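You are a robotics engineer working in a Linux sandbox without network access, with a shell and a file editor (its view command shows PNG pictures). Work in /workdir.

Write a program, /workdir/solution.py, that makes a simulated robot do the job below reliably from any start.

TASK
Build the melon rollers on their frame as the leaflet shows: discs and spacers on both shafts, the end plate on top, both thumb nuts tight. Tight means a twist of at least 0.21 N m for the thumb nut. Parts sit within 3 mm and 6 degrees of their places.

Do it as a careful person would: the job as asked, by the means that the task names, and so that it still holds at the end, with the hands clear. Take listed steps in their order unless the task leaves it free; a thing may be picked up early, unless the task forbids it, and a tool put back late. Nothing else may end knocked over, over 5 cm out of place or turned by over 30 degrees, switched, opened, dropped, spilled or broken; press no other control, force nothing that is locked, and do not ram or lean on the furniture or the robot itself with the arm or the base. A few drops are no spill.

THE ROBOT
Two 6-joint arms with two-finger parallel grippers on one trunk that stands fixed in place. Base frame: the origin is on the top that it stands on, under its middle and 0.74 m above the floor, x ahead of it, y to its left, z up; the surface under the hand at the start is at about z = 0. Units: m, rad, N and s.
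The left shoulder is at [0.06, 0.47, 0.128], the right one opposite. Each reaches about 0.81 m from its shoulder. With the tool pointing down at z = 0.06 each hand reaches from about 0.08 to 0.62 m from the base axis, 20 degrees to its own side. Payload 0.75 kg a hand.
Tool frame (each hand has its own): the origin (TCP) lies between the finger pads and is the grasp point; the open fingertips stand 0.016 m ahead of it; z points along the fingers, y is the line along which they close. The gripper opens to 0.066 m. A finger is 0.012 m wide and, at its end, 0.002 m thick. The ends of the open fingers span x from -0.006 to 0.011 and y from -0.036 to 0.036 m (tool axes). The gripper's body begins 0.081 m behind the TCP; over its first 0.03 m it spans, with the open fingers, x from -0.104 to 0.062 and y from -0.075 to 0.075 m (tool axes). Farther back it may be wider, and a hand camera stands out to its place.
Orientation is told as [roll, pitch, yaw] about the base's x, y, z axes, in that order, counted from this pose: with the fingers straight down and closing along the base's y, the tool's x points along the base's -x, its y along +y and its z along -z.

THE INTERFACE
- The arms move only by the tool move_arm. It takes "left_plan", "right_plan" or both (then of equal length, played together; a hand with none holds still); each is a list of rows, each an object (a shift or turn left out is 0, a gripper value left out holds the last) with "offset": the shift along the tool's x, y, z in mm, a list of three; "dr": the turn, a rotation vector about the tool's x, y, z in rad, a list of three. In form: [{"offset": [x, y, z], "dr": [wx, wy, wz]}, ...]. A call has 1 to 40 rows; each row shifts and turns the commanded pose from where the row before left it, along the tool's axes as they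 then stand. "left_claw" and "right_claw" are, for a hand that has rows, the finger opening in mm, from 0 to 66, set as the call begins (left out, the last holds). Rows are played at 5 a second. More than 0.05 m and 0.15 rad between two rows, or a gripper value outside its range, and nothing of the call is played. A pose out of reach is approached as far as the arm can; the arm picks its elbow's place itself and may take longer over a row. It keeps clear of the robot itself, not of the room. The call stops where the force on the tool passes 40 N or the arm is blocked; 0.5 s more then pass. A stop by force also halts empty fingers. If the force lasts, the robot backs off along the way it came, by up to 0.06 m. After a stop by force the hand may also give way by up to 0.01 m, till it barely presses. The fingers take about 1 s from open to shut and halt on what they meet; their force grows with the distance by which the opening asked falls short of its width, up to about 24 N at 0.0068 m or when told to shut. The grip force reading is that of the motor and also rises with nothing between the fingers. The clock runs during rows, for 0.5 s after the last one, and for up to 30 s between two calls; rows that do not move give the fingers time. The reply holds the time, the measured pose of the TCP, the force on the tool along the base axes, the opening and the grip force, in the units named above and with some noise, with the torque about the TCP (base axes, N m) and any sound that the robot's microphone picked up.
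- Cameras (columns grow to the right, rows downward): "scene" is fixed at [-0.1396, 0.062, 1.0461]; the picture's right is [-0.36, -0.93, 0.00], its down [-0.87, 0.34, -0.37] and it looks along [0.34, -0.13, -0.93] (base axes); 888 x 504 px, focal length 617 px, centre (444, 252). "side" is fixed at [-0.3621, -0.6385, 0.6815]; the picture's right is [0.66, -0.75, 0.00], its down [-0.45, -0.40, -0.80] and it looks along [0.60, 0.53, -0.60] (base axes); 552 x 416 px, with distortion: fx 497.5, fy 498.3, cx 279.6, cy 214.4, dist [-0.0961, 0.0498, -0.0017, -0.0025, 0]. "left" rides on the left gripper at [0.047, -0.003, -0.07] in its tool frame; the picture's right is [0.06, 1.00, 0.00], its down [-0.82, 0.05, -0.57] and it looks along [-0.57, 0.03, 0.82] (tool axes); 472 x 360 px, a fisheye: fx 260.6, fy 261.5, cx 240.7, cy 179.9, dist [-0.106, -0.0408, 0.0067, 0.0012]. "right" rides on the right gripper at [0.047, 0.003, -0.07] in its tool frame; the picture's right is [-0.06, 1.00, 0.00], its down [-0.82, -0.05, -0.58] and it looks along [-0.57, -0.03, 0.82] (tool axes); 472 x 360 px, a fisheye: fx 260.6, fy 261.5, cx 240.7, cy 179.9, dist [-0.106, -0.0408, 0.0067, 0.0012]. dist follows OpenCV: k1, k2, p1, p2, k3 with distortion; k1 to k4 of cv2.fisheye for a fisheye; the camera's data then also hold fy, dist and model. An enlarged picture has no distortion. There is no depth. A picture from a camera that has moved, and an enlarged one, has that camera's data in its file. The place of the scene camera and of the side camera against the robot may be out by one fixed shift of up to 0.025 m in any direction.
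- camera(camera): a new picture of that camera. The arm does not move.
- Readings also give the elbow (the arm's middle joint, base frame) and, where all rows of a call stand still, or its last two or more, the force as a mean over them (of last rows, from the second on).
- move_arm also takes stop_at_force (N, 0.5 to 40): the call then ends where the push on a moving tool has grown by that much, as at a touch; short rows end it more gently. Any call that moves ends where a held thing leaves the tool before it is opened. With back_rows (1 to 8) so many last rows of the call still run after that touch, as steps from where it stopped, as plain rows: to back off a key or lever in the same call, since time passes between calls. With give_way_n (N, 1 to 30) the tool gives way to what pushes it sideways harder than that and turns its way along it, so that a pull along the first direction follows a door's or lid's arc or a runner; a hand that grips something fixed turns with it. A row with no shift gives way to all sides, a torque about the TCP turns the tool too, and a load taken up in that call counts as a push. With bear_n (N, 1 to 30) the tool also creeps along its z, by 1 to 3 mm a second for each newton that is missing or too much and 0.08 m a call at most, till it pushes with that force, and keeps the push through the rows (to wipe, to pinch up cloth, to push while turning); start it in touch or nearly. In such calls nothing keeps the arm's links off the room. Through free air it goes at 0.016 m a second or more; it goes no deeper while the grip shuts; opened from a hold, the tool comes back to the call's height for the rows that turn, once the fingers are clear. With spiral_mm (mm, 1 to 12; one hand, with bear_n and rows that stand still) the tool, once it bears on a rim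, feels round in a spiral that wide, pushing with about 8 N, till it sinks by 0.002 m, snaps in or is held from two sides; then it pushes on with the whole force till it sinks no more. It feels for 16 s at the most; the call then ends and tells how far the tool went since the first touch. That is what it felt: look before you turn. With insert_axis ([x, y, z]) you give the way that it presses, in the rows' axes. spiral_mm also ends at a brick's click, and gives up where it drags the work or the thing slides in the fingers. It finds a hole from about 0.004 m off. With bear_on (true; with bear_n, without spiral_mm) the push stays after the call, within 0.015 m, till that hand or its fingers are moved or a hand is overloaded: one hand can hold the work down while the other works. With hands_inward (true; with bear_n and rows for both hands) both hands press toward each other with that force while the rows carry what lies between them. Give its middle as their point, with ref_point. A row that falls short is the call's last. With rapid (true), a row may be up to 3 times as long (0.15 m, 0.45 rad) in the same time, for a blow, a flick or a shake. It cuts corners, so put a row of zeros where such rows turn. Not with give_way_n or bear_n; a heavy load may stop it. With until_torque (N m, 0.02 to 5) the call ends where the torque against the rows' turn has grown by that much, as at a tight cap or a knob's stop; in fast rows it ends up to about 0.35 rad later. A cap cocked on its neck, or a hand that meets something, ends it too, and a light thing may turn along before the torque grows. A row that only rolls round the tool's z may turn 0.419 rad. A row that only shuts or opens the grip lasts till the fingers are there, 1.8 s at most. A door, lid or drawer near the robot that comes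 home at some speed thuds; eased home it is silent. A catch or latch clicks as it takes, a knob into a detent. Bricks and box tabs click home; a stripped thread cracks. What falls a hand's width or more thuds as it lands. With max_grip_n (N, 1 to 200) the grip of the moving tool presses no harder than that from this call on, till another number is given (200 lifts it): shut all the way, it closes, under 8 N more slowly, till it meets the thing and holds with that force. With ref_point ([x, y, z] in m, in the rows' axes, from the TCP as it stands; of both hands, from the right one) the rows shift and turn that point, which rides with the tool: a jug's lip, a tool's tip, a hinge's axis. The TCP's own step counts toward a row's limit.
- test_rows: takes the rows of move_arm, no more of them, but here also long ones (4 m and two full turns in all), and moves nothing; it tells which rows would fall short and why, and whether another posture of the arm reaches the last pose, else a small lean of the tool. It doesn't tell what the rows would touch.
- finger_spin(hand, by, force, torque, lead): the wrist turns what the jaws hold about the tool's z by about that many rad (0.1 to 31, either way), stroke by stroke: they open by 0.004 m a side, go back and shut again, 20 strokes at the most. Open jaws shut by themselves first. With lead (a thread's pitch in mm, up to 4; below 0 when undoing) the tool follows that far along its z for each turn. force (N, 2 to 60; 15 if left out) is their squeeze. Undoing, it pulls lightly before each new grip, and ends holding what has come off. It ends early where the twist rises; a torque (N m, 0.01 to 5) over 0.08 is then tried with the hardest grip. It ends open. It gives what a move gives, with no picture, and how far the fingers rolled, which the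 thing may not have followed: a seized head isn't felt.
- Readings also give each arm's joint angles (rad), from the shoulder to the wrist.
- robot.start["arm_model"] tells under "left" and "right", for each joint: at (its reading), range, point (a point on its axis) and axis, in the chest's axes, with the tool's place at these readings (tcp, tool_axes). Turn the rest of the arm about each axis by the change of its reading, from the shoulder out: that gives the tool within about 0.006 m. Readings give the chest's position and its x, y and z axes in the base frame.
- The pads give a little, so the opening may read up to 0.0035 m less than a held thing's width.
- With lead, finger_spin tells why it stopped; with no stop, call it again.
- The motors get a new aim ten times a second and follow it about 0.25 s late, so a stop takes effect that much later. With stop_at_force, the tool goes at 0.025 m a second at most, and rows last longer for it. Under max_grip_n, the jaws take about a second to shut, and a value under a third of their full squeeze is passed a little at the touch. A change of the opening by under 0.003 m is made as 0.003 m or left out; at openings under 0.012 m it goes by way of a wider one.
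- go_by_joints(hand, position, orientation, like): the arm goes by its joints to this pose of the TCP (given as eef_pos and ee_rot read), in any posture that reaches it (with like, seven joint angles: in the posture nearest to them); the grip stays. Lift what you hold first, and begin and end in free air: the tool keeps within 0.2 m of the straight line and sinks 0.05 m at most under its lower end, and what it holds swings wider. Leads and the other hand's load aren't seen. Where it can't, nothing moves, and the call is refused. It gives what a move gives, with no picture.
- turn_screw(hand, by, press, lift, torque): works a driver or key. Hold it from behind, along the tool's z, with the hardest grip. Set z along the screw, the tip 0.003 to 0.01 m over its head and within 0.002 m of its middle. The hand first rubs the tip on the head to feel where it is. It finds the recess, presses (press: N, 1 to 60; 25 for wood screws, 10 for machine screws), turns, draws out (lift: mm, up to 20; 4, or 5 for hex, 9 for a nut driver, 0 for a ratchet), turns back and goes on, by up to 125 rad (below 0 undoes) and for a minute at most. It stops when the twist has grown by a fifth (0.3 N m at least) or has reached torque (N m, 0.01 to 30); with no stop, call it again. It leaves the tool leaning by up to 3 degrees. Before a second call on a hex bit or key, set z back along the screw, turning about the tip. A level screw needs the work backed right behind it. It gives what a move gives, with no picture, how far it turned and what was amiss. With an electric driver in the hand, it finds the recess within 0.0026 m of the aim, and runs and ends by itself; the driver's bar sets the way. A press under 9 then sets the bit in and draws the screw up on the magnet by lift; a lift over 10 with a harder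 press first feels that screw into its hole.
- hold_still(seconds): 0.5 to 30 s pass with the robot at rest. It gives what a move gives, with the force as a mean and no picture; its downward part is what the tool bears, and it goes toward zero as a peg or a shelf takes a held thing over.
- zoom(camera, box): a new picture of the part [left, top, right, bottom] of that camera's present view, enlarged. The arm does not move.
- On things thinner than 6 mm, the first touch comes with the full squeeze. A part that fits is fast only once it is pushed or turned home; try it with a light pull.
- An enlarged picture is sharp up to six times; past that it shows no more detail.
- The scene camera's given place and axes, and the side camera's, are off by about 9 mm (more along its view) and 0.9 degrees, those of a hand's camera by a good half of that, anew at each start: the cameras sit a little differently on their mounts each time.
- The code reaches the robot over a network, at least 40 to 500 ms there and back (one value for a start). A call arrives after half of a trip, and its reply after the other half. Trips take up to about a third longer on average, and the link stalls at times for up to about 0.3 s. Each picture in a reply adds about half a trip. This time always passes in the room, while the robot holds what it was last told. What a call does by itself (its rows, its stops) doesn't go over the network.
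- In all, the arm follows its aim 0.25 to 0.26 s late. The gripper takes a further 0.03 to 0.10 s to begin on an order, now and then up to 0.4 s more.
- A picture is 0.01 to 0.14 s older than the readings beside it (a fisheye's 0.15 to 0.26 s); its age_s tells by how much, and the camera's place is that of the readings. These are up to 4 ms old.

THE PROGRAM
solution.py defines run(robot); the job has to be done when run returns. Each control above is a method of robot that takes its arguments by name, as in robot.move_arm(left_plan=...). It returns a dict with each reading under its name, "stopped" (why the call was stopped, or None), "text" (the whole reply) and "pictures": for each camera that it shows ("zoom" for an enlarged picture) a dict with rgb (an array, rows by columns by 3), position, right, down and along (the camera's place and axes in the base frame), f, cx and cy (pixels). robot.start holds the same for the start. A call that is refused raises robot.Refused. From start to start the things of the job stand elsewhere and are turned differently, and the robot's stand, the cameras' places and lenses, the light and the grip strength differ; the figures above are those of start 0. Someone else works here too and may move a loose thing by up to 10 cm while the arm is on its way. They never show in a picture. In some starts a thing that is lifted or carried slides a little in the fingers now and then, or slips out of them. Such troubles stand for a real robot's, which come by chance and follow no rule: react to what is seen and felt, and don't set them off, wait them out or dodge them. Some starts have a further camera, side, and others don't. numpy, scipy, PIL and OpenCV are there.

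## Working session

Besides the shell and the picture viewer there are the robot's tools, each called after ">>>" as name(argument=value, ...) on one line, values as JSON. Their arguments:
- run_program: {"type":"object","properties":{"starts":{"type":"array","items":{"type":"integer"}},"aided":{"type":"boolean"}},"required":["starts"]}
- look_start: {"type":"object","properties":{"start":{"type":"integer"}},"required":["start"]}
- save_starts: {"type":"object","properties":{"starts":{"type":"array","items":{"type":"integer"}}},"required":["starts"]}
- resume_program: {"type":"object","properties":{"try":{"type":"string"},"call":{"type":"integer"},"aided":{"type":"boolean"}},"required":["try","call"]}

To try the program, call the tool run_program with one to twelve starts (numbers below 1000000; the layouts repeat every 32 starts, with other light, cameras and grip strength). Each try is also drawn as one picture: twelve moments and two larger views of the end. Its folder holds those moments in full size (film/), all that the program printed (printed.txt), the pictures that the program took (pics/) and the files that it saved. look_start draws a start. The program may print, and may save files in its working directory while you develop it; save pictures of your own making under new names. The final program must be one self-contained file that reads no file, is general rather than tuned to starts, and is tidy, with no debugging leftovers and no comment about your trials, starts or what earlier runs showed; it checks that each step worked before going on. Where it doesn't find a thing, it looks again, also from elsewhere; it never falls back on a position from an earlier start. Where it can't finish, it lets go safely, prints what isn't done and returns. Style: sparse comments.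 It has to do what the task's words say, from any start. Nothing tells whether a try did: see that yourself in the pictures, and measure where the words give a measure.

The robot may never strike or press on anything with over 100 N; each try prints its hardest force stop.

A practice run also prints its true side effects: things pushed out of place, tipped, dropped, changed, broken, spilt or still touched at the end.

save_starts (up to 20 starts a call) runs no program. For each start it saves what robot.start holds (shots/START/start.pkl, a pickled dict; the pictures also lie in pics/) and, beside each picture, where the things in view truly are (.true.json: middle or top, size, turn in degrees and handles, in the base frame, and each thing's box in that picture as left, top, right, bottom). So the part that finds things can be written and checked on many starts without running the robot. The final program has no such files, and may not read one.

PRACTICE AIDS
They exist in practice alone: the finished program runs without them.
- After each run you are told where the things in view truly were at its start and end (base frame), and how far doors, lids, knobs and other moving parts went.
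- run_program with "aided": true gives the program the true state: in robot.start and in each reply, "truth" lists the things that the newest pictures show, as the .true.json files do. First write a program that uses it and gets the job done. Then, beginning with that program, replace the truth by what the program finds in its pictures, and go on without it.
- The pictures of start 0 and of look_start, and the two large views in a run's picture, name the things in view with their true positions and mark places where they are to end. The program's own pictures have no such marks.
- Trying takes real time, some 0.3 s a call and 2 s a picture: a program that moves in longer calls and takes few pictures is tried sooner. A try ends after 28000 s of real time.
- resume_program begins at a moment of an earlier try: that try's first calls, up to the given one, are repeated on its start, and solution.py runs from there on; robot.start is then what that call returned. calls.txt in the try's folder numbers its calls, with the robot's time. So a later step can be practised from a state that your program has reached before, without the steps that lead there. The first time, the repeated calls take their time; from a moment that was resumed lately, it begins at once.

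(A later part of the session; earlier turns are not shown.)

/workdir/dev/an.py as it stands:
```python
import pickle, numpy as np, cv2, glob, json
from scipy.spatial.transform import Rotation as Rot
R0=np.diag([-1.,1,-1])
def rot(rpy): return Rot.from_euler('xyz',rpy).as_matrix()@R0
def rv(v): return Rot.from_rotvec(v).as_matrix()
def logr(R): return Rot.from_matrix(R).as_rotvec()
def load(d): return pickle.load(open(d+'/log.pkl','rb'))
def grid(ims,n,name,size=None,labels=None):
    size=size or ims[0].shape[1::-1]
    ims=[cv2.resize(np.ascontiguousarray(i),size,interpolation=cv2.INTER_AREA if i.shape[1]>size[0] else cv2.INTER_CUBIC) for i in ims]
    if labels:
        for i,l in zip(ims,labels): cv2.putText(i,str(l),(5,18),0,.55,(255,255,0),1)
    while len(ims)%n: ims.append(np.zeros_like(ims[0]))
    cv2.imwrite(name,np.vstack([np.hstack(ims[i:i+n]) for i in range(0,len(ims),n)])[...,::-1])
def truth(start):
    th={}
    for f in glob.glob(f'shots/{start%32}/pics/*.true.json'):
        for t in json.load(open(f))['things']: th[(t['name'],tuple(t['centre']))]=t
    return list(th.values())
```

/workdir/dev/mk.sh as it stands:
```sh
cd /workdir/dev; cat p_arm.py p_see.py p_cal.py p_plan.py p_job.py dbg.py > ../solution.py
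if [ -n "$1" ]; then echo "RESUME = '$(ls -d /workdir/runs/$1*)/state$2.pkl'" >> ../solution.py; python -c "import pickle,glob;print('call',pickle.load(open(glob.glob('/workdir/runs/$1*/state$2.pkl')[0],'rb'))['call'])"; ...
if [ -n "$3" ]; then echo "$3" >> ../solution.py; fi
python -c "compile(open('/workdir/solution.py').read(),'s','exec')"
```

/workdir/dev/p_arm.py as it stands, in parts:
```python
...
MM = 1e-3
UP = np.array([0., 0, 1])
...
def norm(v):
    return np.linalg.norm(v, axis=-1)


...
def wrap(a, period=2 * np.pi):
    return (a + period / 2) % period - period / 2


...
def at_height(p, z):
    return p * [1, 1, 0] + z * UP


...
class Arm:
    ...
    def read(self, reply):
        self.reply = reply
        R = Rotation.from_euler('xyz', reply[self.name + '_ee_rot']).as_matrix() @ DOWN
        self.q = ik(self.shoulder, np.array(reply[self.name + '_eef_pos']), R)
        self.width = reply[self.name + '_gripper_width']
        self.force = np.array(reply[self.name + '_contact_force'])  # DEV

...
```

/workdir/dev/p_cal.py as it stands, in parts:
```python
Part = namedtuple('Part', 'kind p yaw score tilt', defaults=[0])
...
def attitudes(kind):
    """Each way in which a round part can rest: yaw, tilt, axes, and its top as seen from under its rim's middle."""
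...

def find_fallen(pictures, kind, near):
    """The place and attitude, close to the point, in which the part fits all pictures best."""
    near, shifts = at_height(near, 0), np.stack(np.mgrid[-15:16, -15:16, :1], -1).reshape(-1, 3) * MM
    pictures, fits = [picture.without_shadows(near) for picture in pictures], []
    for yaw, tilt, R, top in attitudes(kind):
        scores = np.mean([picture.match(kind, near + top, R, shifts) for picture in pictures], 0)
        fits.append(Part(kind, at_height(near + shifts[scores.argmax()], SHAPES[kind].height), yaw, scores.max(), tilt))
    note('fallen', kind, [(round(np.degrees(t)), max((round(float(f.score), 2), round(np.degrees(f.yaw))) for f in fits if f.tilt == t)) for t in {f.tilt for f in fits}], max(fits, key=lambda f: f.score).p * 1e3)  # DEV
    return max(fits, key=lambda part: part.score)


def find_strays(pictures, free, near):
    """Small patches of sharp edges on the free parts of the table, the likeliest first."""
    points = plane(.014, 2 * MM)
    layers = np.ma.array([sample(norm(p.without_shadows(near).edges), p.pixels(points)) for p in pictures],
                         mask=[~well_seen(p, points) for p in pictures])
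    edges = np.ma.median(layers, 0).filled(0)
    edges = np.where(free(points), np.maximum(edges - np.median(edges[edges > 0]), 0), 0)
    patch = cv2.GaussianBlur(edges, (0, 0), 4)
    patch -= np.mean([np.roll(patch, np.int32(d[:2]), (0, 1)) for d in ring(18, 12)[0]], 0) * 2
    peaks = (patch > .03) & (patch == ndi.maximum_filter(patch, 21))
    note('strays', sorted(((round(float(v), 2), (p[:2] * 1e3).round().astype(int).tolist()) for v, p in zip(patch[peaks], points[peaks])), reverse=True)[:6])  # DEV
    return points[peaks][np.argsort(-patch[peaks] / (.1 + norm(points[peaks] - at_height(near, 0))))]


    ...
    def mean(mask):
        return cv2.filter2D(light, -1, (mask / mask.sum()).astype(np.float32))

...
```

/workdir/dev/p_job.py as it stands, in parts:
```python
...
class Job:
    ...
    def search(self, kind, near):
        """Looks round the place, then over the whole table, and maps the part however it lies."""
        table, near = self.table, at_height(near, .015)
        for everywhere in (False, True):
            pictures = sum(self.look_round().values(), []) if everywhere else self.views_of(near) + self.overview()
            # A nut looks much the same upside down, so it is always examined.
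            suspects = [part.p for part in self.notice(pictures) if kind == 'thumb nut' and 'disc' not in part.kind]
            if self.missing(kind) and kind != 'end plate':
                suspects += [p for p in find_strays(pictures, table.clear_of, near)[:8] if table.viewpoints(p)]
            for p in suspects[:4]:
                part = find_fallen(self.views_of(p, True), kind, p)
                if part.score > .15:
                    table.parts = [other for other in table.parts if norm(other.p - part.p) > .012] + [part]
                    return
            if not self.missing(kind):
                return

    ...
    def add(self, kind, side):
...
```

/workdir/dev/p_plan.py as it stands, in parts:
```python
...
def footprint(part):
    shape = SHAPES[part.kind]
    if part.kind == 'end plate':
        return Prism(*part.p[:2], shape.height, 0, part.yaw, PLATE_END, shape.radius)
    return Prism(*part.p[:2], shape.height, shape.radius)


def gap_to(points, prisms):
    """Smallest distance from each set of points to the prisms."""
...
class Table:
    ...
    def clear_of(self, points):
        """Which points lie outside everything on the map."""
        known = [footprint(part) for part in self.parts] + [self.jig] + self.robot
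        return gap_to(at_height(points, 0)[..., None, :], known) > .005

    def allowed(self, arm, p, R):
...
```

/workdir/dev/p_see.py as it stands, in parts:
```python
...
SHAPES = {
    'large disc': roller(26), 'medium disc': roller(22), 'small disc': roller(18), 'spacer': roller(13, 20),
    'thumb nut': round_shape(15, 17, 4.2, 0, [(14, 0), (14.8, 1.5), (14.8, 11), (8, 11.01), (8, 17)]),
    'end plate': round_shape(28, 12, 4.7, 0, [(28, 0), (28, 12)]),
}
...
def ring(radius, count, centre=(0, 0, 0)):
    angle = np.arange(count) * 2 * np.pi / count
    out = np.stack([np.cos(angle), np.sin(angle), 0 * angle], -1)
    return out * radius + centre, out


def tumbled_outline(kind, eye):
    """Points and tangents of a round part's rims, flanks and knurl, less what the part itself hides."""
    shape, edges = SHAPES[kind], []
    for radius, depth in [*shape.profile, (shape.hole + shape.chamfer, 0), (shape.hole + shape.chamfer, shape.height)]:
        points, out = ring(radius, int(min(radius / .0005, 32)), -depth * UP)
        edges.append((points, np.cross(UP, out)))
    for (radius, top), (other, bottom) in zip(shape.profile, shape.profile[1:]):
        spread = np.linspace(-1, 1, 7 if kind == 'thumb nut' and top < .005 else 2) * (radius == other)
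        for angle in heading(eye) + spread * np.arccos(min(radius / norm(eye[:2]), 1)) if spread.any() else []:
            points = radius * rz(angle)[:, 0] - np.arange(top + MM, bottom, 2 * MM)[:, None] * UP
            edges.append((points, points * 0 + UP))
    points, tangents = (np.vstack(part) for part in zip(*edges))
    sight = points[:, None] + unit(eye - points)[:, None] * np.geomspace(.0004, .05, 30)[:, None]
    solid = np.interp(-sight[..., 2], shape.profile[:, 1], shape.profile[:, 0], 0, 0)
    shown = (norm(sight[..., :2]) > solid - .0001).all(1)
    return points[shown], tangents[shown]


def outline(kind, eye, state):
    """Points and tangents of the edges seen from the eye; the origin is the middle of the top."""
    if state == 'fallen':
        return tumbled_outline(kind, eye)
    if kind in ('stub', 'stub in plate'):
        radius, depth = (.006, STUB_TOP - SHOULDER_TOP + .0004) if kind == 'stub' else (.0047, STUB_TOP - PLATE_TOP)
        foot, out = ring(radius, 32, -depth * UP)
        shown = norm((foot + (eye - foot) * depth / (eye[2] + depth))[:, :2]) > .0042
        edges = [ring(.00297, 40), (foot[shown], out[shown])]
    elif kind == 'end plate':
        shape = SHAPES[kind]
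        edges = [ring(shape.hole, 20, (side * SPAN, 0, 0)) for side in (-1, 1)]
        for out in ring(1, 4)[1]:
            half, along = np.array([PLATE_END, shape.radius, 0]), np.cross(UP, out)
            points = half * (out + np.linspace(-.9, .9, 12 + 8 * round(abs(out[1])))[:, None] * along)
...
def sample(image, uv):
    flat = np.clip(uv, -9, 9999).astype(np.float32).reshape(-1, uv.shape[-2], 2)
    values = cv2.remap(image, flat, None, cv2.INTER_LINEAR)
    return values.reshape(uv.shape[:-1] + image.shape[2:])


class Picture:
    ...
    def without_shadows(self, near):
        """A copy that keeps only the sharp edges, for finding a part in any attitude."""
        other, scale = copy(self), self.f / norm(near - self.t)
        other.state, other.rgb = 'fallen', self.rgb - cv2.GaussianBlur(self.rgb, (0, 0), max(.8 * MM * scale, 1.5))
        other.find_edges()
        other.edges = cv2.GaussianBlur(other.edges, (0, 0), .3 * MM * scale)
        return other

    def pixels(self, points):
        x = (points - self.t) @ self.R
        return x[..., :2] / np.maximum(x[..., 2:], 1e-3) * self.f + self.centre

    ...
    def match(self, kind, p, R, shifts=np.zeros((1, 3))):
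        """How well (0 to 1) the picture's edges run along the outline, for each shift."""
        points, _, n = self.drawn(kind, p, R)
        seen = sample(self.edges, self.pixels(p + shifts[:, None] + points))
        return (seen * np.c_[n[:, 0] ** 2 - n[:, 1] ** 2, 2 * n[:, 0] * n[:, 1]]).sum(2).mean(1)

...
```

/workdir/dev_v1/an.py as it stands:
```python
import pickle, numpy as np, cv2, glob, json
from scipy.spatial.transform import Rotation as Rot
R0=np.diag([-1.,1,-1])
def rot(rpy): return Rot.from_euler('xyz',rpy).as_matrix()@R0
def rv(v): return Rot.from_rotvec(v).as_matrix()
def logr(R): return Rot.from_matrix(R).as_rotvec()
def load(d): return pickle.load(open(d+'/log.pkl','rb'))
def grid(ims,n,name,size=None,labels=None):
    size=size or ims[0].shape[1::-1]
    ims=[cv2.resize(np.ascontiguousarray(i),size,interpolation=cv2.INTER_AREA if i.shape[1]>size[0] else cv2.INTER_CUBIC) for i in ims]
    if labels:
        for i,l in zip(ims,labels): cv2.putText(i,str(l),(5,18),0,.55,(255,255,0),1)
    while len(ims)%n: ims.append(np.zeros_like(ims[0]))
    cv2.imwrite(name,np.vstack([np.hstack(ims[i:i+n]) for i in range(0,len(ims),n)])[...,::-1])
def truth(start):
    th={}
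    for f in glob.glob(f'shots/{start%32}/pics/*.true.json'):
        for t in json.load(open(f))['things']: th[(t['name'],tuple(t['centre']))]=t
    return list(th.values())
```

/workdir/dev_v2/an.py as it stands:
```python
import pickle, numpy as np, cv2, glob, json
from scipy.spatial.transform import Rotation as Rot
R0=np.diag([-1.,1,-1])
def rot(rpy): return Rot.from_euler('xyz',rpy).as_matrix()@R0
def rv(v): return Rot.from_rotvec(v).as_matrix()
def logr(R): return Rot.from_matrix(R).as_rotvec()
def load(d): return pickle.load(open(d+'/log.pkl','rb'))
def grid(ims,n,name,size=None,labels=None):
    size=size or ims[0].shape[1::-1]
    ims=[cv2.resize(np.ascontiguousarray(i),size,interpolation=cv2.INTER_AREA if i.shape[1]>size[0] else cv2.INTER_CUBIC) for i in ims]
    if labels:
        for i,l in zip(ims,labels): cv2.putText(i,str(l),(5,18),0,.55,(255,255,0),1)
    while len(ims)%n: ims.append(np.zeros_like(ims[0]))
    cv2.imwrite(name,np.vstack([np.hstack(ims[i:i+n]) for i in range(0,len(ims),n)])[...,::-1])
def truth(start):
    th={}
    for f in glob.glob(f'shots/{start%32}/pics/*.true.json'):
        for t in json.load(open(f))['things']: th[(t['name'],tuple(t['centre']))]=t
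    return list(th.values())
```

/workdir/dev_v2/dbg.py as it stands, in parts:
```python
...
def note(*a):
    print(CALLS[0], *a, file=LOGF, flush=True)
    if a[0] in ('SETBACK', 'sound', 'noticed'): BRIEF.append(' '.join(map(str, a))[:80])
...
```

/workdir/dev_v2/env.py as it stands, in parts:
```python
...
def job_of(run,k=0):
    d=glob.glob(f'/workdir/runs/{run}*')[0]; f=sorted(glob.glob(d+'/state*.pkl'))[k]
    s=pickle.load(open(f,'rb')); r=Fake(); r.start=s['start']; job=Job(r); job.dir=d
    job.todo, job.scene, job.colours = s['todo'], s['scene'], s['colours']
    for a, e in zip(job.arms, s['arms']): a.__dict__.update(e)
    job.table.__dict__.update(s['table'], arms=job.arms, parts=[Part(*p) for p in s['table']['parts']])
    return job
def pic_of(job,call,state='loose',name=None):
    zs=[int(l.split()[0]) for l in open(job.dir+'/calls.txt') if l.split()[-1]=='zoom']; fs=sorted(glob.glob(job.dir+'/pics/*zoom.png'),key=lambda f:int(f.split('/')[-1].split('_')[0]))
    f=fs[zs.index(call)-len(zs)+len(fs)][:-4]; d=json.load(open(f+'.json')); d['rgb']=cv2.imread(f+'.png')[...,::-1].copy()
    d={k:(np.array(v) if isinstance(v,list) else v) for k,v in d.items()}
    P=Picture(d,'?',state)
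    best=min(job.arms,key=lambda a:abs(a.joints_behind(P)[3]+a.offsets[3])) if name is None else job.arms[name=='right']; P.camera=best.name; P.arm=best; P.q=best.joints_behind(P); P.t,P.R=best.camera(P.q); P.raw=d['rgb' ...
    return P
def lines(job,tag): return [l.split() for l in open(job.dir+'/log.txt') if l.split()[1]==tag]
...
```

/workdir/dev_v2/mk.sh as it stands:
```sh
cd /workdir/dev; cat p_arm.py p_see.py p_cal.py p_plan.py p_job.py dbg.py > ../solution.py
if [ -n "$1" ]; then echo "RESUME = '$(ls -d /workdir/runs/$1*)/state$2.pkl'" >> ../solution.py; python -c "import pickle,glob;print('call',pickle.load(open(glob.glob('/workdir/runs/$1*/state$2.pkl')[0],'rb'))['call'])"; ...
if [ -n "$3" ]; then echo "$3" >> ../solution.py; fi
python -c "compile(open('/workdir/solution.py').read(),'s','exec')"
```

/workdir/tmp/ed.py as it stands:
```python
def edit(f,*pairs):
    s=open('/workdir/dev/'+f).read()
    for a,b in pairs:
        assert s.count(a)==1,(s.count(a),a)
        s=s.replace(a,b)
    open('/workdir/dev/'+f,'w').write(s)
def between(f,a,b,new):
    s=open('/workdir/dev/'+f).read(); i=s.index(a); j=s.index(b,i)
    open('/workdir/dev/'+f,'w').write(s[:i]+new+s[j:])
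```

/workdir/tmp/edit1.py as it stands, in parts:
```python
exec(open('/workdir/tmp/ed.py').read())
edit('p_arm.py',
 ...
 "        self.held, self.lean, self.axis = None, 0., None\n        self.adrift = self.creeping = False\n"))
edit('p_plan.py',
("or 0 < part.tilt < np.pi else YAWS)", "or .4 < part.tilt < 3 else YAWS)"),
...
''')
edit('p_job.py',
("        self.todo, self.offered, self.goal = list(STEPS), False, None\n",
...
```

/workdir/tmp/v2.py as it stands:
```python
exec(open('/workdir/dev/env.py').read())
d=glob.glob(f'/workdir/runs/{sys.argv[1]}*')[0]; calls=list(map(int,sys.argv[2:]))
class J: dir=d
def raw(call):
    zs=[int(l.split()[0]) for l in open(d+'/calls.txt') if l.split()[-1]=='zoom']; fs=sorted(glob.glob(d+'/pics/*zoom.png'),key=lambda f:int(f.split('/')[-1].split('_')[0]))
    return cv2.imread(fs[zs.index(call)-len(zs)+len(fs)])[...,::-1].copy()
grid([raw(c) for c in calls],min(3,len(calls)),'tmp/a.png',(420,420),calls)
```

View /workdir/tmp/a.png

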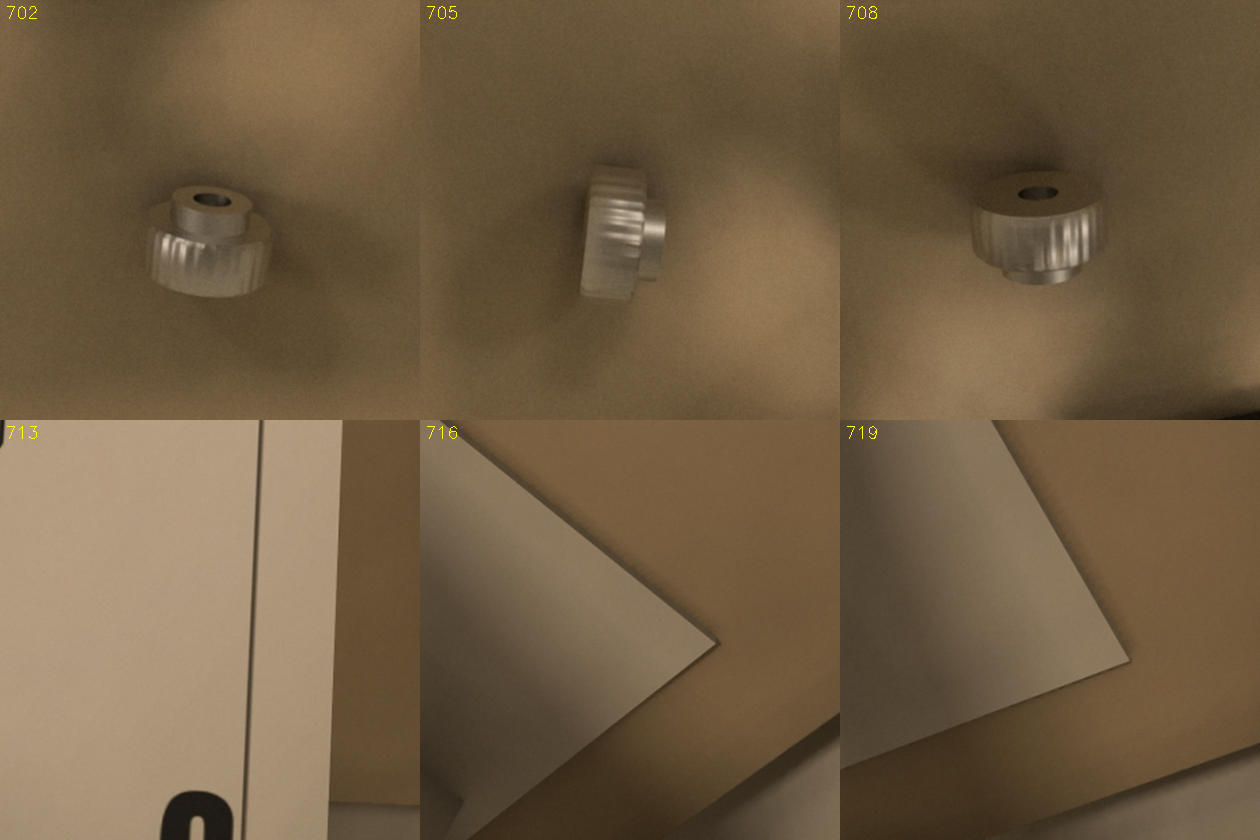

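```bash
cd /workdir; cat > tmp/t24.py <<'EOF'
exec(open('/workdir/dev/env.py').read())
job=job_of('030_start33',-1); cases=[]
L=[l for l in lines(job,'shot') if l[-1]=='close']
for k,at in enumerate([(.043,.302),(.102,.218),(.3805,.140),(.084,-.221)]):
    ls=L[3*k:3*k+3]; kind=' '.join(ls[0][3:-1]); Ps=[pic_of(job,int(l[0]),name=l[2]) for l in ls]
    cases.append((kind,at,Ps))
    if k>1: cases.append(('thumb nut',at,Ps))
job.dir='/workdir/runs/031_start33'
cases.append(('thumb nut',(.336,-.1),[pic_of(job,c,name='right') for c in (702,705,708)]))
cases.append(('thumb nut',(.666,.162),[pic_of(job,c,name='left') for c in (713,716,719)]))
cases.append(('spacer',(.666,.162),[pic_of(job,c,name='left') for c in (713,716,719)]))
def ff(pictures, kind, near, size):
    near, shifts = at_height(near, 0), np.stack(np.mgrid[-15:16, -15:16, :1], -1).reshape(-1, 3) * MM
    pictures, fits = [picture.without_shadows(near) for picture in pictures], []
    for yaw, tilt, R, top in attitudes(kind):
        S = np.array([ndi.maximum_filter(picture.match(kind, near + top, R, shifts).reshape(31,31),size).ravel() for picture in pictures])
        s=S.mean(0); i=s.argmax()
        fits.append((round(float(s[i]),2),round(np.degrees(tilt)),round(np.degrees(yaw)),S[:,i].round(2).tolist(),(shifts[i,:2]*1e3).round().tolist()))
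    fits.sort(reverse=True); b=fits[0]
    o=next(f for f in fits if f[1]!=b[1] or abs(wrap(f[2]-b[2],360))>40)
    return b,o[:3]
if __name__=='__main__':
  for kind,at,Ps in cases:
    for size in (1,3,5): print(kind,at,size,*ff(Ps,kind,np.r_[at,0],size))
EOF
python tmp/t24.py
```

```text
thumb nut (0.043, 0.302) 1 (0.23, 90, 264, [0.21, 0.21, 0.28], [2.0, 0.0]) (0.18, 90, 84)
thumb nut (0.043, 0.302) 3 (0.25, 90, 264, [0.25, 0.23, 0.28], [1.0, 0.0]) (0.18, 90, 84)
thumb nut (0.043, 0.302) 5 (0.25, 90, 264, [0.25, 0.23, 0.28], [0.0, -1.0]) (0.18, 90, 84)
thumb nut (0.102, 0.218) 1 (0.2, 90, 276, [0.17, 0.23, 0.2], [3.0, -1.0]) (0.15, 180, 0)
thumb nut (0.102, 0.218) 3 (0.23, 90, 276, [0.23, 0.23, 0.22], [2.0, -1.0]) (0.15, 180, 0)
thumb nut (0.102, 0.218) 5 (0.23, 90, 276, [0.23, 0.23, 0.22], [1.0, -2.0]) (0.16, 180, 0)
small disc (0.3805, 0.14) 1 (0.42, 90, 72, [0.46, 0.4, 0.39], [0.0, 0.0]) (0.07, 0, 0)
small disc (0.3805, 0.14) 3 (0.42, 90, 72, [0.46, 0.4, 0.39], [-1.0, -1.0]) (0.08, 0, 0)
small disc (0.3805, 0.14) 5 (0.42, 90, 72, [0.46, 0.4, 0.39], [-2.0, -2.0]) (0.09, 0, 0)
thumb nut (0.3805, 0.14) 1 (0.2, 90, 252, [0.23, 0.16, 0.22], [-4.0, -1.0]) (0.19, 90, 72)
thumb nut (0.3805, 0.14) 3 (0.21, 90, 252, [0.23, 0.16, 0.23], [-4.0, -2.0]) (0.21, 90, 72)
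thumb nut (0.3805, 0.14) 5 (0.21, 90, 252, [0.24, 0.16, 0.23], [-1.0, -3.0]) (0.21, 90, 72)
large disc (0.084, -0.221) 1 (0.2, 90, 108, [0.21, 0.18, 0.2], [0.0, 2.0]) (0.05, 0, 0)
large disc (0.084, -0.221) 3 (0.21, 90, 96, [0.23, 0.21, 0.2], [-1.0, 0.0]) (0.06, 0, 0)
large disc (0.084, -0.221) 5 (0.21, 90, 96, [0.23, 0.21, 0.2], [-2.0, -1.0]) (0.07, 0, 0)
thumb nut (0.084, -0.221) 1 (0.11, 90, 276, [0.08, 0.13, 0.12], [-11.0, -6.0]) (0.11, 90, 96)
thumb nut (0.084, -0.221) 3 (0.12, 90, 276, [0.09, 0.14, 0.13], [-11.0, -6.0]) (0.12, 90, 108)
thumb nut (0.084, -0.221) 5 (0.13, 0, 0, [0.11, 0.1, 0.17], [-12.0, -5.0]) (0.12, 90, 288)
thumb nut (0.336, -0.1) 1 (0.15, 90, 348, [0.1, 0.19, 0.15], [3.0, 0.0]) (0.09, 90, 168)
thumb nut (0.336, -0.1) 3 (0.17, 90, 348, [0.14, 0.19, 0.16], [2.0, 0.0]) (0.1, 90, 168)
thumb nut (0.336, -0.1) 5 (0.17, 90, 348, [0.14, 0.19, 0.16], [1.0, -1.0]) (0.12, 90, 168)
thumb nut (0.666, 0.162) 1 (0.16, 90, 96, [0.31, 0.11, 0.08], [-5.0, 3.0]) (0.12, 41, 156)
thumb nut (0.666, 0.162) 3 (0.2, 90, 96, [0.35, 0.11, 0.13], [-6.0, 3.0]) (0.16, 41, 156)
thumb nut (0.666, 0.162) 5 (0.21, 90, 96, [0.35, 0.15, 0.13], [-5.0, 2.0]) (0.19, 41, 156)
spacer (0.666, 0.162) 1 (0.16, 90, 96, [0.28, 0.15, 0.05], [-1.0, 1.0]) (0.13, 90, 0)
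spacer (0.666, 0.162) 3 (0.2, 90, 96, [0.29, 0.15, 0.17], [-3.0, 0.0]) (0.16, 90, 0)
spacer (0.666, 0.162) 5 (0.21, 90, 96, [0.29, 0.16, 0.17], [-3.0, -1.0]) (0.17, 90, 0)
```

```bash
cd /workdir; cat > tmp/t25.py <<'EOF'
__name__='x'
exec(open('/workdir/tmp/t24.py').read())
for kind,at,Ps in cases:
    p=np.r_[at,.014]; out=[]
    for P in Ps:
        Q=P.without_shadows(p); E=norm(Q.edges)
        prof=[np.mean([sample(E,Q.pixels(ring(r*MM,90,p)[0])).mean() for r in rs]) for rs in (range(2,16),range(24,32),range(32,42))]
        out.append(np.round(prof,2).tolist()+[round(float(np.median(E)),2)])
    print(kind,at,out)
EOF
python tmp/t25.py; python - <<'EOF'
import pickle
L=pickle.load(open('/workdir/tmp/layouts.pkl','rb')); print(type(L)); k=list(L)[0] if isinstance(L,dict) else 0; print(str(L[k])[:600])
EOF
python - <<'EOF'
import json,glob
n=set()
for f in glob.glob('/workdir/shots/*/pics/*.true.json'):
    d=json.load(open(f)); 
    for t in (d if isinstance(d,list) else d.get('things',[])): n.add(t['name'])
print(n)
EOF
```

```text
thumb nut (0.043, 0.302) [[0.4699999988079071, 0.05999999865889549, 0.05999999865889549, 0.05], [0.44999998807907104, 0.05999999865889549, 0.05000000074505806, 0.05], [0.4000000059604645, 0.05999999865889549, 0.05999999865889549, 0.05]]
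thumb nut (0.102, 0.218) [[0.4300000071525574, 0.05999999865889549, 0.05000000074505806, 0.05], [0.4300000071525574, 0.05999999865889549, 0.05999999865889549, 0.05], [0.4000000059604645, 0.05999999865889549, 0.05999999865889549, 0.05]]
small disc (0.3805, 0.14) [[0.36000001430511475, 0.05999999865889549, 0.05999999865889549, 0.05], [0.3100000023841858, 0.05999999865889549, 0.05000000074505806, 0.05], [0.33000001311302185, 0.05999999865889549, 0.05000000074505806, 0.05]]
thumb nut (0.3805, 0.14) [[0.36000001430511475, 0.05999999865889549, 0.05999999865889549, 0.05], [0.3100000023841858, 0.05999999865889549, 0.05000000074505806, 0.05], [0.33000001311302185, 0.05999999865889549, 0.05000000074505806, 0.05]]
large disc (0.084, -0.221) [[0.20999999344348907, 0.11999999731779099, 0.05999999865889549, 0.06], [0.1899999976158142, 0.10000000149011612, 0.05999999865889549, 0.05], [0.20000000298023224, 0.10000000149011612, 0.05999999865889549, 0.06]]
thumb nut (0.084, -0.221) [[0.20999999344348907, 0.11999999731779099, 0.05999999865889549, 0.06], [0.1899999976158142, 0.10000000149011612, 0.05999999865889549, 0.05], [0.20000000298023224, 0.10000000149011612, 0.05999999865889549, 0.06]]
thumb nut (0.336, -0.1) [[0.20000000298023224, 0.05000000074505806, 0.05000000074505806, 0.05], [0.2800000011920929, 0.05000000074505806, 0.05000000074505806, 0.05], [0.27000001072883606, 0.05000000074505806, 0.05000000074505806, 0.04]]
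thumb nut (0.666, 0.162) [[0.11999999731779099, 0.12999999523162842, 0.10999999940395355, 0.04], [0.09000000357627869, 0.07000000029802322, 0.05999999865889549, 0.04], [0.11999999731779099, 0.07000000029802322, 0.05999999865889549, 0.04]]
spacer (0.666, 0.162) [[0.11999999731779099, 0.12999999523162842, 0.10999999940395355, 0.04], [0.09000000357627869, 0.07000000029802322, 0.05999999865889549, 0.04], [0.11999999731779099, 0.07000000029802322, 0.05999999865889549, 0.04]]
<class 'dict'>
((array([ 0.224, -0.05 ,  0.012]), np.float64(1.5707963267948966)), [('large disc', array([ 0.068, -0.318,  0.017]), np.float64(0.0), 3), ('large disc', array([0.183, 0.231, 0.017]), np.float64(-0.0), 3), ('medium disc', array([ 0.154, -0.344,  0.017]), np.float64(-0.0), 3), ('medium disc', array([0.251, 0.117, 0.017]), np.float64(-0.0), 3), ('small disc', array([0.353, 0.149, 0.017]), np.float64(-0.0), 3), ('small disc', array([ 0.354, -0.49 ,  0.017]), np.float64(0.0), 3), ('spacer', array([0.432, 0.166, 0.02 ]), np.float64(0.0), 3), ('spacer', array([0.156, 0.363, 0.02 ]), np.float64(-0.0),
{'medium disc', 'spacer sleeve', 'thumb nut', 'end plate', 'large disc', 'small disc'}
```

View /workdir/start0/pics/000_scene.png

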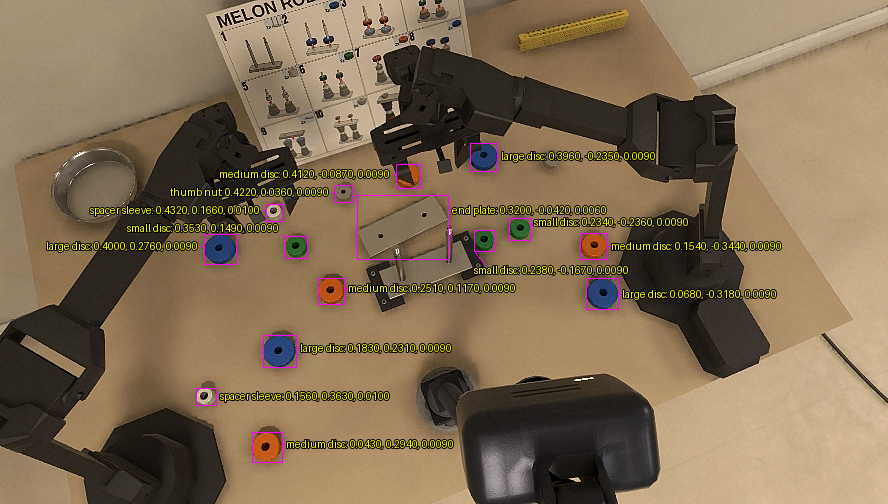

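```bash
cd /workdir; python - <<'EOF'
import pickle,numpy as np
L=pickle.load(open('/workdir/tmp/layouts.pkl','rb'))
print(len(L))
X=np.array([[c[0][0],max(p[1][0] for p in ps),max(p[1][0] for p in ps)-c[0][0],min(p[1][0] for p in ps),max(abs(p[1][1]) for p in ps)] for c,ps in L.values()])
print(X.min(0),X.max(0))
EOF
cat > tmp/edit2.py <<'EOF'
exec(open('/workdir/tmp/ed.py').read())
between('p_cal.py','def find_fallen(','def find_strays(','''def find_fallen(pictures, kind, near):
    """The place and attitude, close to the point, in which the part fits all pictures best, if it is there."""
    near, shifts = at_height(near, 0), np.stack(np.mgrid[-15:16, -15:16, :1], -1) * MM
    pictures, fits = [picture.without_shadows(near) for picture in pictures], []
    for yaw, tilt, R, top in attitudes(kind):
        scores = np.mean([ndi.maximum_filter(picture.match(kind, near + top, R, shifts.reshape(-1, 3)).reshape(31, 31), 3)
                          for picture in pictures], 0)
        p = near + shifts[scores == scores.max()].mean(0)
        fits.append(Part(kind, at_height(p, SHAPES[kind].height), yaw, scores.max(), tilt))
    part = max(fits, key=lambda part: part.score)
    face = np.vstack([ring(radius * MM, 40, at_height(part.p, .014))[0] for radius in range(2, 16)])
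    detail = min(sample(norm(p.edges), p.pixels(face)).mean() - np.median(norm(p.edges)) for p in pictures)
    note('fallen', kind, [(round(np.degrees(t)), max((round(float(f.score), 2), round(np.degrees(f.yaw))) for f in fits if f.tilt == t)) for t in {f.tilt for f in fits}], part.p * 1e3, round(detail, 2))  # DEV
    return part if part.score > .1 and detail > .08 else None


''')
edit('p_job.py',("                if part.score > .15:\n","                if part:\n"))
edit('p_plan.py',('''        """Which points lie outside everything on the map."""
        known = [footprint(part) for part in self.parts] + [self.jig] + self.robot
        return gap_to(at_height(points, 0)[..., None, :], known) > .005
''','''        """Which points of the working area lie outside everything on the map."""
        known = [footprint(part) for part in self.parts] + [self.jig] + self.robot
        return (gap_to(at_height(points, 0)[..., None, :], known) > .005) & (abs(points[..., :2] - [.23, 0]) < [.33, .58]).all(-1)
'''))
EOF
python tmp/edit2.py; cat > tmp/t26.py <<'EOF'
__name__='x'
exec(open('/workdir/tmp/t24.py').read())
for kind,at,Ps in cases: print(find_fallen(Ps,kind,np.r_[at,0]) is not None)
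EOF
python tmp/t26.py
```

```text
32
[-0.172  0.351 -0.197 -0.105  0.363] [0.68  0.602 0.614 0.164 0.524]
fallen thumb nut [(0, (0.14, 0)), (90, (0.25, 264)), (41, (0.14, 276)), (180, (0.15, 0))] [[ 44.  302.5  17. ]] 0.34
True
fallen thumb nut [(0, (0.14, 0)), (90, (0.23, 276)), (41, (0.15, 84)), (180, (0.15, 0))] [[104.5 217.5  17. ]] 0.31
True
fallen small disc [(0, (0.08, 0)), (90, (0.42, 72))] [[380.5 140.   17. ]] 0.25
True
fallen thumb nut [(0, (0.1, 0)), (90, (0.21, 252)), (41, (0.15, 144)), (180, (0.09, 0))] [[378.  143.5  17. ]] 0.28
True
fallen large disc [(0, (0.06, 0)), (90, (0.21, 96))] [[  84. -221.   17.]] 0.14
True
fallen thumb nut [(0, (0.1, 0)), (90, (0.12, 276)), (41, (0.12, 180)), (180, (0.09, 0))] [[  73.  -226.5   17. ]] 0.16
True
fallen thumb nut [(0, (0.06, 0)), (90, (0.17, 348)), (41, (0.09, 348)), (180, (0.07, 0))] [[ 338.5 -100.    17. ]] 0.16
True
fallen thumb nut [(0, (0.11, 0)), (90, (0.2, 96)), (41, (0.16, 156)), (180, (0.09, 0))] [[660. 165.  17.]] 0.04
False
fallen spacer [(0, (0.12, 0)), (90, (0.2, 96))] [[663.  162.5  20. ]] 0.02
False
```

```bash
cd /workdir; python - <<'EOF'
exec(open('/workdir/tmp/ed.py').read())
edit('p_cal.py',("np.stack(np.mgrid[-15:16, -15:16, :1], -1) * MM","np.stack(np.mgrid[-15:16, -15:16, :1], -1).reshape(-1, 3) * MM"),
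("""        scores = np.mean([ndi.maximum_filter(picture.match(kind, near + top, R, shifts.reshape(-1, 3)).reshape(31, 31), 3)
                          for picture in pictures], 0)
""","""        scores = np.array([picture.match(kind, near + top, R, shifts) for picture in pictures])
        scores = ndi.maximum_filter(scores.reshape(-1, 31, 31), (1, 3, 3)).mean(0).ravel()
"""))
EOF
python tmp/t26.py | tail -6; bash dev/mk.sh 026_start33 15; cat dev/e13.py >> solution.py
```

```text
fallen thumb nut [(0, (0.06, 0)), (90, (0.17, 348)), (41, (0.09, 348)), (180, (0.07, 0))] [ 338.5 -100.    17. ] 0.16
True
fallen thumb nut [(0, (0.11, 0)), (90, (0.2, 96)), (41, (0.16, 156)), (180, (0.09, 0))] [660. 165.  17.] 0.04
False
fallen spacer [(0, (0.12, 0)), (90, (0.2, 96))] [663.  162.5  20. ] 0.02
False
call 663
```

>>> resume_program(try="026_start33", call=663, aided=true)

```text
start 33: the program ran to its end; ended at 1810 s after 346 calls; force stops 0; side effects: none; picture: runs/032_start33/film.png
truly, at the start (base frame, m): large disc middle [0.351, -0.216, 0.009], turned -160.0 degrees; large disc middle [0.098, 0.08, 0.009], turned 72.0 degrees; medium disc middle [0.147, -0.284, 0.009], turned -140.0 degrees; medium disc middle [0.428, 0.269, 0.009], turned 22.0 degrees; small disc middle [0.399, 0.06, 0.009], turned -180.0 degrees; small disc middle [0.254, -0.292, 0.009], turned 139.0 degrees; spacer sleeve middle [0.305, 0.281, 0.01], turned -53.0 degrees; spacer sleeve middle [0.209, 0.273, 0.01], turned -176.0 degrees; small disc middle [0.301, -0.09, 0.009], turned 78.0 degrees; small disc middle [0.171, -0.185, 0.009], turned -21.0 degrees; medium disc middle [0.11, 0.283, 0.009], turned -61.0 degrees; medium disc middle [0.211, -0.425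, 0.009], turned -149.0 degrees; large disc middle [0.191, 0.37, 0.009], turned 23.0 degrees; large disc middle [0.355, -0.423, 0.009], turned 70.0 degrees; end plate middle [0.287, 0.156, 0.006], turned -94.0 degrees; thumb nut middle [0.447, -0.019, 0.009], turned 27.0 degrees
truly, at the end (base frame, m): large disc middle [0.226, -0.093, 0.021], turned -135.0 degrees; large disc middle [0.225, -0.005, 0.125], turned 54.0 degrees; medium disc middle [0.225, -0.093, 0.037], turned -165.0 degrees; medium disc middle [0.225, -0.005, 0.037], turned 8.0 degrees; small disc middle [0.226, -0.005, 0.054], turned -175.0 degrees; small disc middle [0.226, -0.094, 0.054], turned 165.0 degrees; spacer sleeve middle [0.225, -0.005, 0.073], turned -124.0 degrees; spacer sleeve middle [0.225, -0.094, 0.073], turned 133.0 degrees; small disc middle [0.225, -0.006, 0.091], turned 97.0 degrees; small disc middle [0.225, -0.093, 0.091], turned -27.0 degrees; medium disc middle [0.225, -0.005, 0.108], turned -82.0 degrees; medium disc middle [0.225, -0.094, 0.108], turned -99.0 degrees; large disc middle [0.225, -0.005, 0.021], turned -46.0 degrees; large disc middle [0.225, -0.094, 0.125], turned 121.0 degrees; end plate middle [0.226, -0.049, 0.142], turned -90.0 degrees; thumb nut middle [0.334, -0.099, 0.009], turned 174.0 degrees
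time 1809.6 left 2 SETBACK stopped in row 7 (right hand): the held thing left the tool; the command|noticed thumb nut [341.1 -92.9  17. ] 3.359183742915611|noticed thumb nut [339.8 -95.2  17. ] 1.5070590982797907|noticed thumb nut [339.6 -94.7  17. ] 3.2898199910213872
```

```bash
cd /workdir; grep -v "creep\| dip " runs/032_start33/log.txt | cut -c1-200
```

```text
663 pick 0.0 thumb nut right [451.6 -13.5  17. ] lean 46 cost 2.9
670 close [0.1 1.  0.4] 0.65
674 at [ 0.1  0.4 -1.5] [ 0.5  1.3 -2.9]
675 grip 0.0286 21.7
676 put [ 340. -100.   17.]
685 truth tipped [('thumb nut', [0.331, -0.103, 0.015], 90, -100.0)]
699 strays [(0.47, [338, -100]), (0.42, [344, -556]), (0.34, [-44, 544]), (0.32, [-94, -138]), (0.29, [548, 502]), (0.26, [406, -564])]
708 fallen thumb nut [(0, (0.06, 0)), (90, (0.16, 348)), (41, (0.09, 348)), (180, (0.07, 0))] [338.5 -99.   17. ] 0.16
708 right [348.  90. -31.  46.]
708 pick 1202.3 thumb nut right [338.5 -99.   17. ] lean -31 cost 0.9
718 at [-0.3 -0.5  0.1] [-5.9 -5.5 -2.2]
719 grip 0.0286 22.0
720 SETBACK stopped in row 7 (right hand): the held thing left the tool; the commanded pose is now the measured one
736 strays [(0.48, [406, -64]), (0.43, [346, -558]), (0.33, [-44, 544]), (0.31, [-94, -138]), (0.28, [548, 502]), (0.27, [294, 558])]
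745 fallen thumb nut [(0, (0.08, 0)), (90, (0.14, 48)), (41, (0.09, 288)), (180, (0.08, 0))] [407.5 -63.5  17. ] 0.18
745 right [48. 90. 10. 10.]
745 pick 1271.8 thumb nut right [407.5 -63.5  17. ] lean 10 cost 0.2
752 at [ 0.4  0.5 -0.3] [ 7.7  8.2 -0.2]
753 grip 0.0286 22.2
754 put [360. -20.  17.]
776 strays [(0.48, [374, -22]), (0.43, [348, -560]), (0.34, [-44, 544]), (0.31, [-94, -138]), (0.29, [548, 502]), (0.27, [294, 558])]
785 fallen thumb nut [(0, (0.07, 0)), (90, (0.13, 96)), (41, (0.09, 12)), (180, (0.07, 0))] [373.  -19.5  17. ] 0.14
785 right [ 96.  90. -31.  46.]
785 pick 0.0 thumb nut left [373.  -19.5  17. ] lean -31 cost 1.1
794 at [ 0.3  0.2 -0.3] [ 2.1 -1.8 -0.4]
795 grip 0.0296 22.1
796 put [ 340. -100.   17.]
820 noticed thumb nut [341.1 -92.9  17. ] 3.359183742915611
829 fallen thumb nut [(0, (0.18, 0)), (90, (0.06, 276)), (41, (0.11, 276)), (180, (0.1, 0))] [341.1 -92.4  17. ] 0.11
830 truth recovered [('thumb nut', [0.336, -0.097, 0.009], 0, 151.0)]
830 pick 1440.4 thumb nut right [341.1 -92.4  17. ] lean -37 cost 2.6
837 close [-0.8  0.2 -0.7] 0.69
841 at [ 0.4 -0.6  1.1] [-2.2 -0.4 -1.6]
842 grip 0.0286 22.0
843 put [360. -60.  17.]
852 truth tipped [('thumb nut', [0.351, -0.062, 0.015], 90, 172.0)]
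866 strays [(0.46, [356, -58]), (0.43, [350, -560]), (0.36, [-46, 542]), (0.31, [-94, -138]), (0.29, [498, 166]), (0.28, [548, 502])]
875 fallen thumb nut [(0, (0.06, 0)), (90, (0.16, 264)), (41, (0.09, 180)), (180, (0.06, 0))] [356. -59.  17.] 0.11
875 pick 1392.9 thumb nut left [356. -59.  17.] lean -31 cost 1.1
886 at [-0.8  0.2 -0.3] [  8.  -10.   -0.3]
887 grip 0.0294 22.1
888 put [ 340. -100.   17.]
897 truth wrong way [('thumb nut', [0.336, -0.1, 0.009], 180, -101.0)]
912 noticed thumb nut [339.8 -95.2  17. ] 1.5070590982797907
921 fallen thumb nut [(0, (0.13, 0)), (90, (0.06, 216)), (41, (0.09, 300)), (180, (0.14, 0))] [341.3 -95.7  17. ] 0.12
921 right [  0. 180. -31.  46.]
921 pick 1625.5 thumb nut right [341.3 -95.7  17. ] lean -31 cost 0.9
928 at [-0.1 -0.5  0.7] [ 1.3  0.8 -0.6]
929 grip 0.0291 21.8
930 put [360.  20.  17.]
953 strays [(0.55, [362, 20]), (0.44, [352, -560]), (0.33, [-44, 546]), (0.31, [-94, -138]), (0.27, [544, -258]), (0.26, [550, 566])]
962 fallen thumb nut [(0, (0.12, 0)), (90, (0.22, 84)), (41, (0.14, 72)), (180, (0.11, 0))] [361.  22.  17.] 0.36
962 right [ 84.  90. -31.  46.]
962 pick 1706.9 thumb nut left [361.  22.  17.] lean -31 cost 1.1
971 at [ 0.5 -0.3  0.2] [ 3.6 -1.9 -0.9]
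972 grip 0.0291 22.2
973 put [ 340. -100.   17.]
997 noticed thumb nut [339.6 -94.7  17. ] 3.2898199910213872
1006 fallen thumb nut [(0, (0.18, 0)), (90, (0.05, 348)), (41, (0.11, 288)), (180, (0.1, 0))] [339.1 -94.7  17. ] 0.11
1007 truth recovered [('thumb nut', [0.334, -0.099, 0.009], 0, 174.0)]
1009 STEP 15 ('thumb nut', 0) 1809.6
```

```bash
cd /workdir; grep zoom runs/032_start33/calls.txt | awk '{printf "%s ",$1}' | tail -c 420; python tmp/v2.py 032 915 918 921 1000 1003 1006
```

```text
655 663 666 670 679 685 688 691 694 696 697 698 699 702 705 708 711 725 728 731 733 734 735 736 739 742 745 748 757 765 768 771 773 774 775 776 779 782 785 789 799 808 811 814 817 818 819 820 823 826 829 830 833 837 846 852 855 858 861 863 864 865 866 869 872 875 879 891 897 901 904 907 909 910 911 912 915 918 921 924 933 942 945 948 950 951 952 953 956 959 962 965 976 985 988 991 994 995 996 997 1000 1003 1006 1007 
```

View /workdir/tmp/a.png

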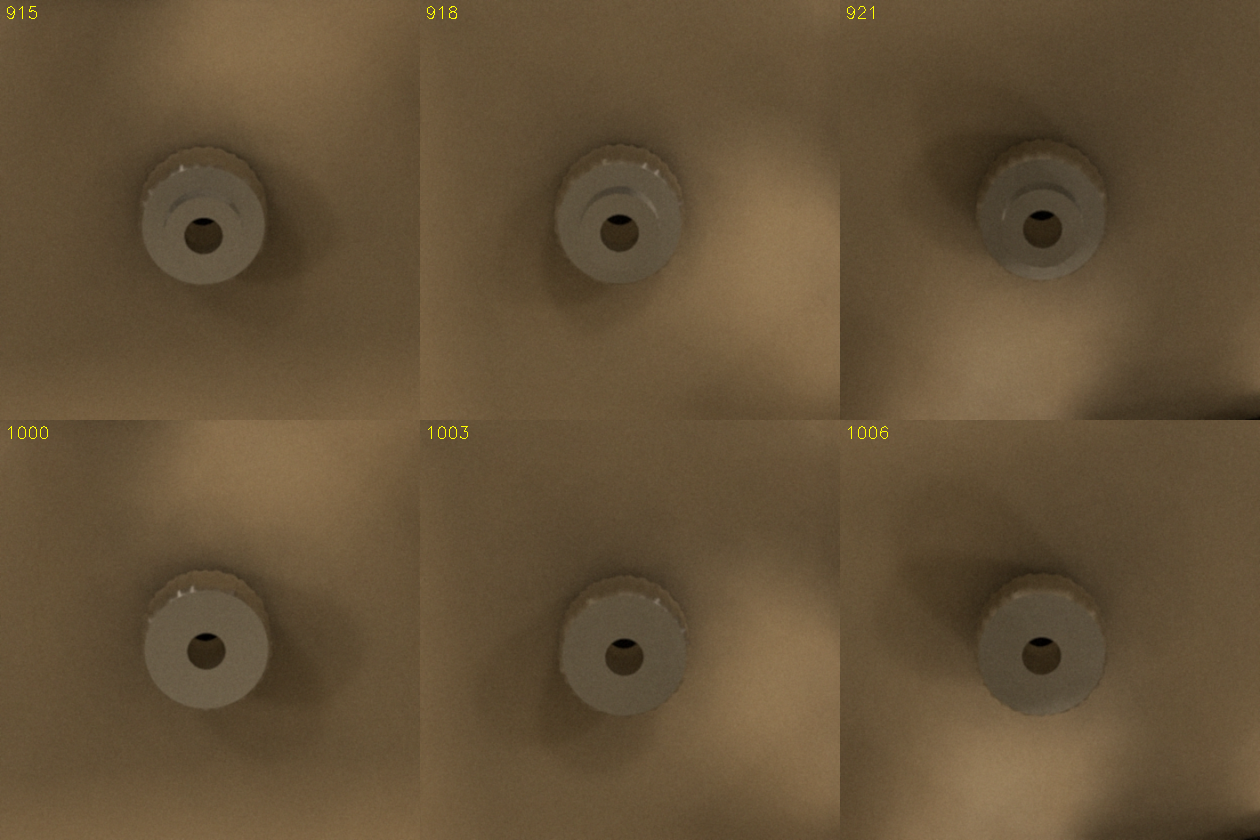

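```bash
cd /workdir; cat > tmp/t26.py <<'EOF'
__name__='x'
exec(open('/workdir/tmp/t24.py').read())
job.dir='/workdir/runs/032_start33'
for at,cs in (((.341,-.095),(915,918,921)),((.34,-.095),(1000,1003,1006)),((.34,-.093),(823,826,829)),((.406,-.064),(739,742,745)),((.374,-.022),(779,782,785)),((.356,-.058),(869,872,875))):
    cases.append(('thumb nut',at,[pic_of(job,c) for c in cs]))
cases=[c for i,c in enumerate(cases) if i not in (3,5)]
for kind,at,Ps in cases: find_fallen(Ps,kind,np.r_[at,0])
EOF
python tmp/t26.py; echo; python - <<'EOF'
exec(open('/workdir/tmp/ed.py').read())
edit('p_see.py',("ring(radius, int(min(radius / .0005, 32)), -depth * UP)","ring(radius, 32, -depth * UP)"))
EOF
python tmp/t26.py
```

```text
fallen thumb nut [(0, (0.14, 0)), (90, (0.25, 264)), (41, (0.14, 276)), (180, (0.15, 0))] [ 44.  302.5  17. ] 0.34
fallen thumb nut [(0, (0.14, 0)), (90, (0.23, 276)), (41, (0.15, 84)), (180, (0.15, 0))] [104.5 217.5  17. ] 0.31
fallen small disc [(0, (0.08, 0)), (90, (0.42, 72))] [380.5 140.   17. ] 0.25
fallen large disc [(0, (0.06, 0)), (90, (0.21, 96))] [  84. -221.   17.] 0.14
fallen thumb nut [(0, (0.06, 0)), (90, (0.17, 348)), (41, (0.09, 348)), (180, (0.07, 0))] [ 338.5 -100.    17. ] 0.16
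fallen thumb nut [(0, (0.11, 0)), (90, (0.2, 96)), (41, (0.16, 156)), (180, (0.09, 0))] [660. 165.  17.] 0.04
fallen spacer [(0, (0.12, 0)), (90, (0.2, 96))] [663.  162.5  20. ] 0.02
fallen thumb nut [(0, (0.12, 0)), (90, (0.06, 228)), (41, (0.1, 288)), (180, (0.14, 0))] [340.5 -95.5  17. ] 0.12
fallen thumb nut [(0, (0.17, 0)), (90, (0.06, 264)), (41, (0.11, 288)), (180, (0.09, 0))] [339.5 -95.   17. ] 0.1
fallen thumb nut [(0, (0.18, 0)), (90, (0.06, 156)), (41, (0.11, 288)), (180, (0.1, 0))] [341.  -92.5  17. ] 0.11
fallen thumb nut [(0, (0.08, 0)), (90, (0.14, 48)), (41, (0.09, 288)), (180, (0.08, 0))] [407.5 -63.5  17. ] 0.18
fallen thumb nut [(0, (0.06, 0)), (90, (0.08, 96)), (41, (0.06, 336)), (180, (0.06, 0))] [373.  -19.5  17. ] -0.03
fallen thumb nut [(0, (0.04, 0)), (90, (0.11, 264)), (41, (0.08, 180)), (180, (0.04, 0))] [356. -59.  17.] -0.03

fallen thumb nut [(0, (0.13, 0)), (90, (0.3, 264)), (41, (0.14, 180)), (180, (0.16, 0))] [ 44.5 302.5  17. ] 0.33
fallen thumb nut [(0, (0.14, 0)), (90, (0.24, 276)), (41, (0.13, 192)), (180, (0.16, 0))] [104.5 217.5  17. ] 0.31
fallen small disc [(0, (0.07, 0)), (90, (0.43, 72))] [380.5 140.   17. ] 0.25
fallen large disc [(0, (0.05, 0)), (90, (0.22, 96))] [  84. -221.   17.] 0.14
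fallen thumb nut [(0, (0.06, 0)), (90, (0.2, 348)), (41, (0.08, 348)), (180, (0.07, 0))] [ 338.5 -100.    17. ] 0.16
fallen thumb nut [(0, (0.1, 0)), (90, (0.21, 96)), (41, (0.13, 156)), (180, (0.07, 0))] [661. 166.  17.] 0.04
fallen spacer [(0, (0.1, 0)), (90, (0.21, 96))] [663.  162.5  20. ] 0.02
fallen thumb nut [(0, (0.18, 0)), (90, (0.07, 276)), (41, (0.13, 336)), (180, (0.19, 0))] [341.  -95.5  17. ] 0.12
fallen thumb nut [(0, (0.22, 0)), (90, (0.08, 276)), (41, (0.15, 324)), (180, (0.13, 0))] [339.5 -94.5  17. ] 0.11
fallen thumb nut [(0, (0.26, 0)), (90, (0.08, 276)), (41, (0.15, 348)), (180, (0.14, 0))] [341.  -92.5  17. ] 0.11
fallen thumb nut [(0, (0.08, 0)), (90, (0.16, 48)), (41, (0.1, 144)), (180, (0.08, 0))] [406.5 -62.   17. ] 0.2
fallen thumb nut [(0, (0.06, 0)), (90, (0.1, 348)), (41, (0.08, 0)), (180, (0.07, 0))] [373.  -19.5  17. ] -0.03
fallen thumb nut [(0, (0.04, 0)), (90, (0.15, 264)), (41, (0.07, 180)), (180, (0.04, 0))] [356. -59.  17.] -0.03
```

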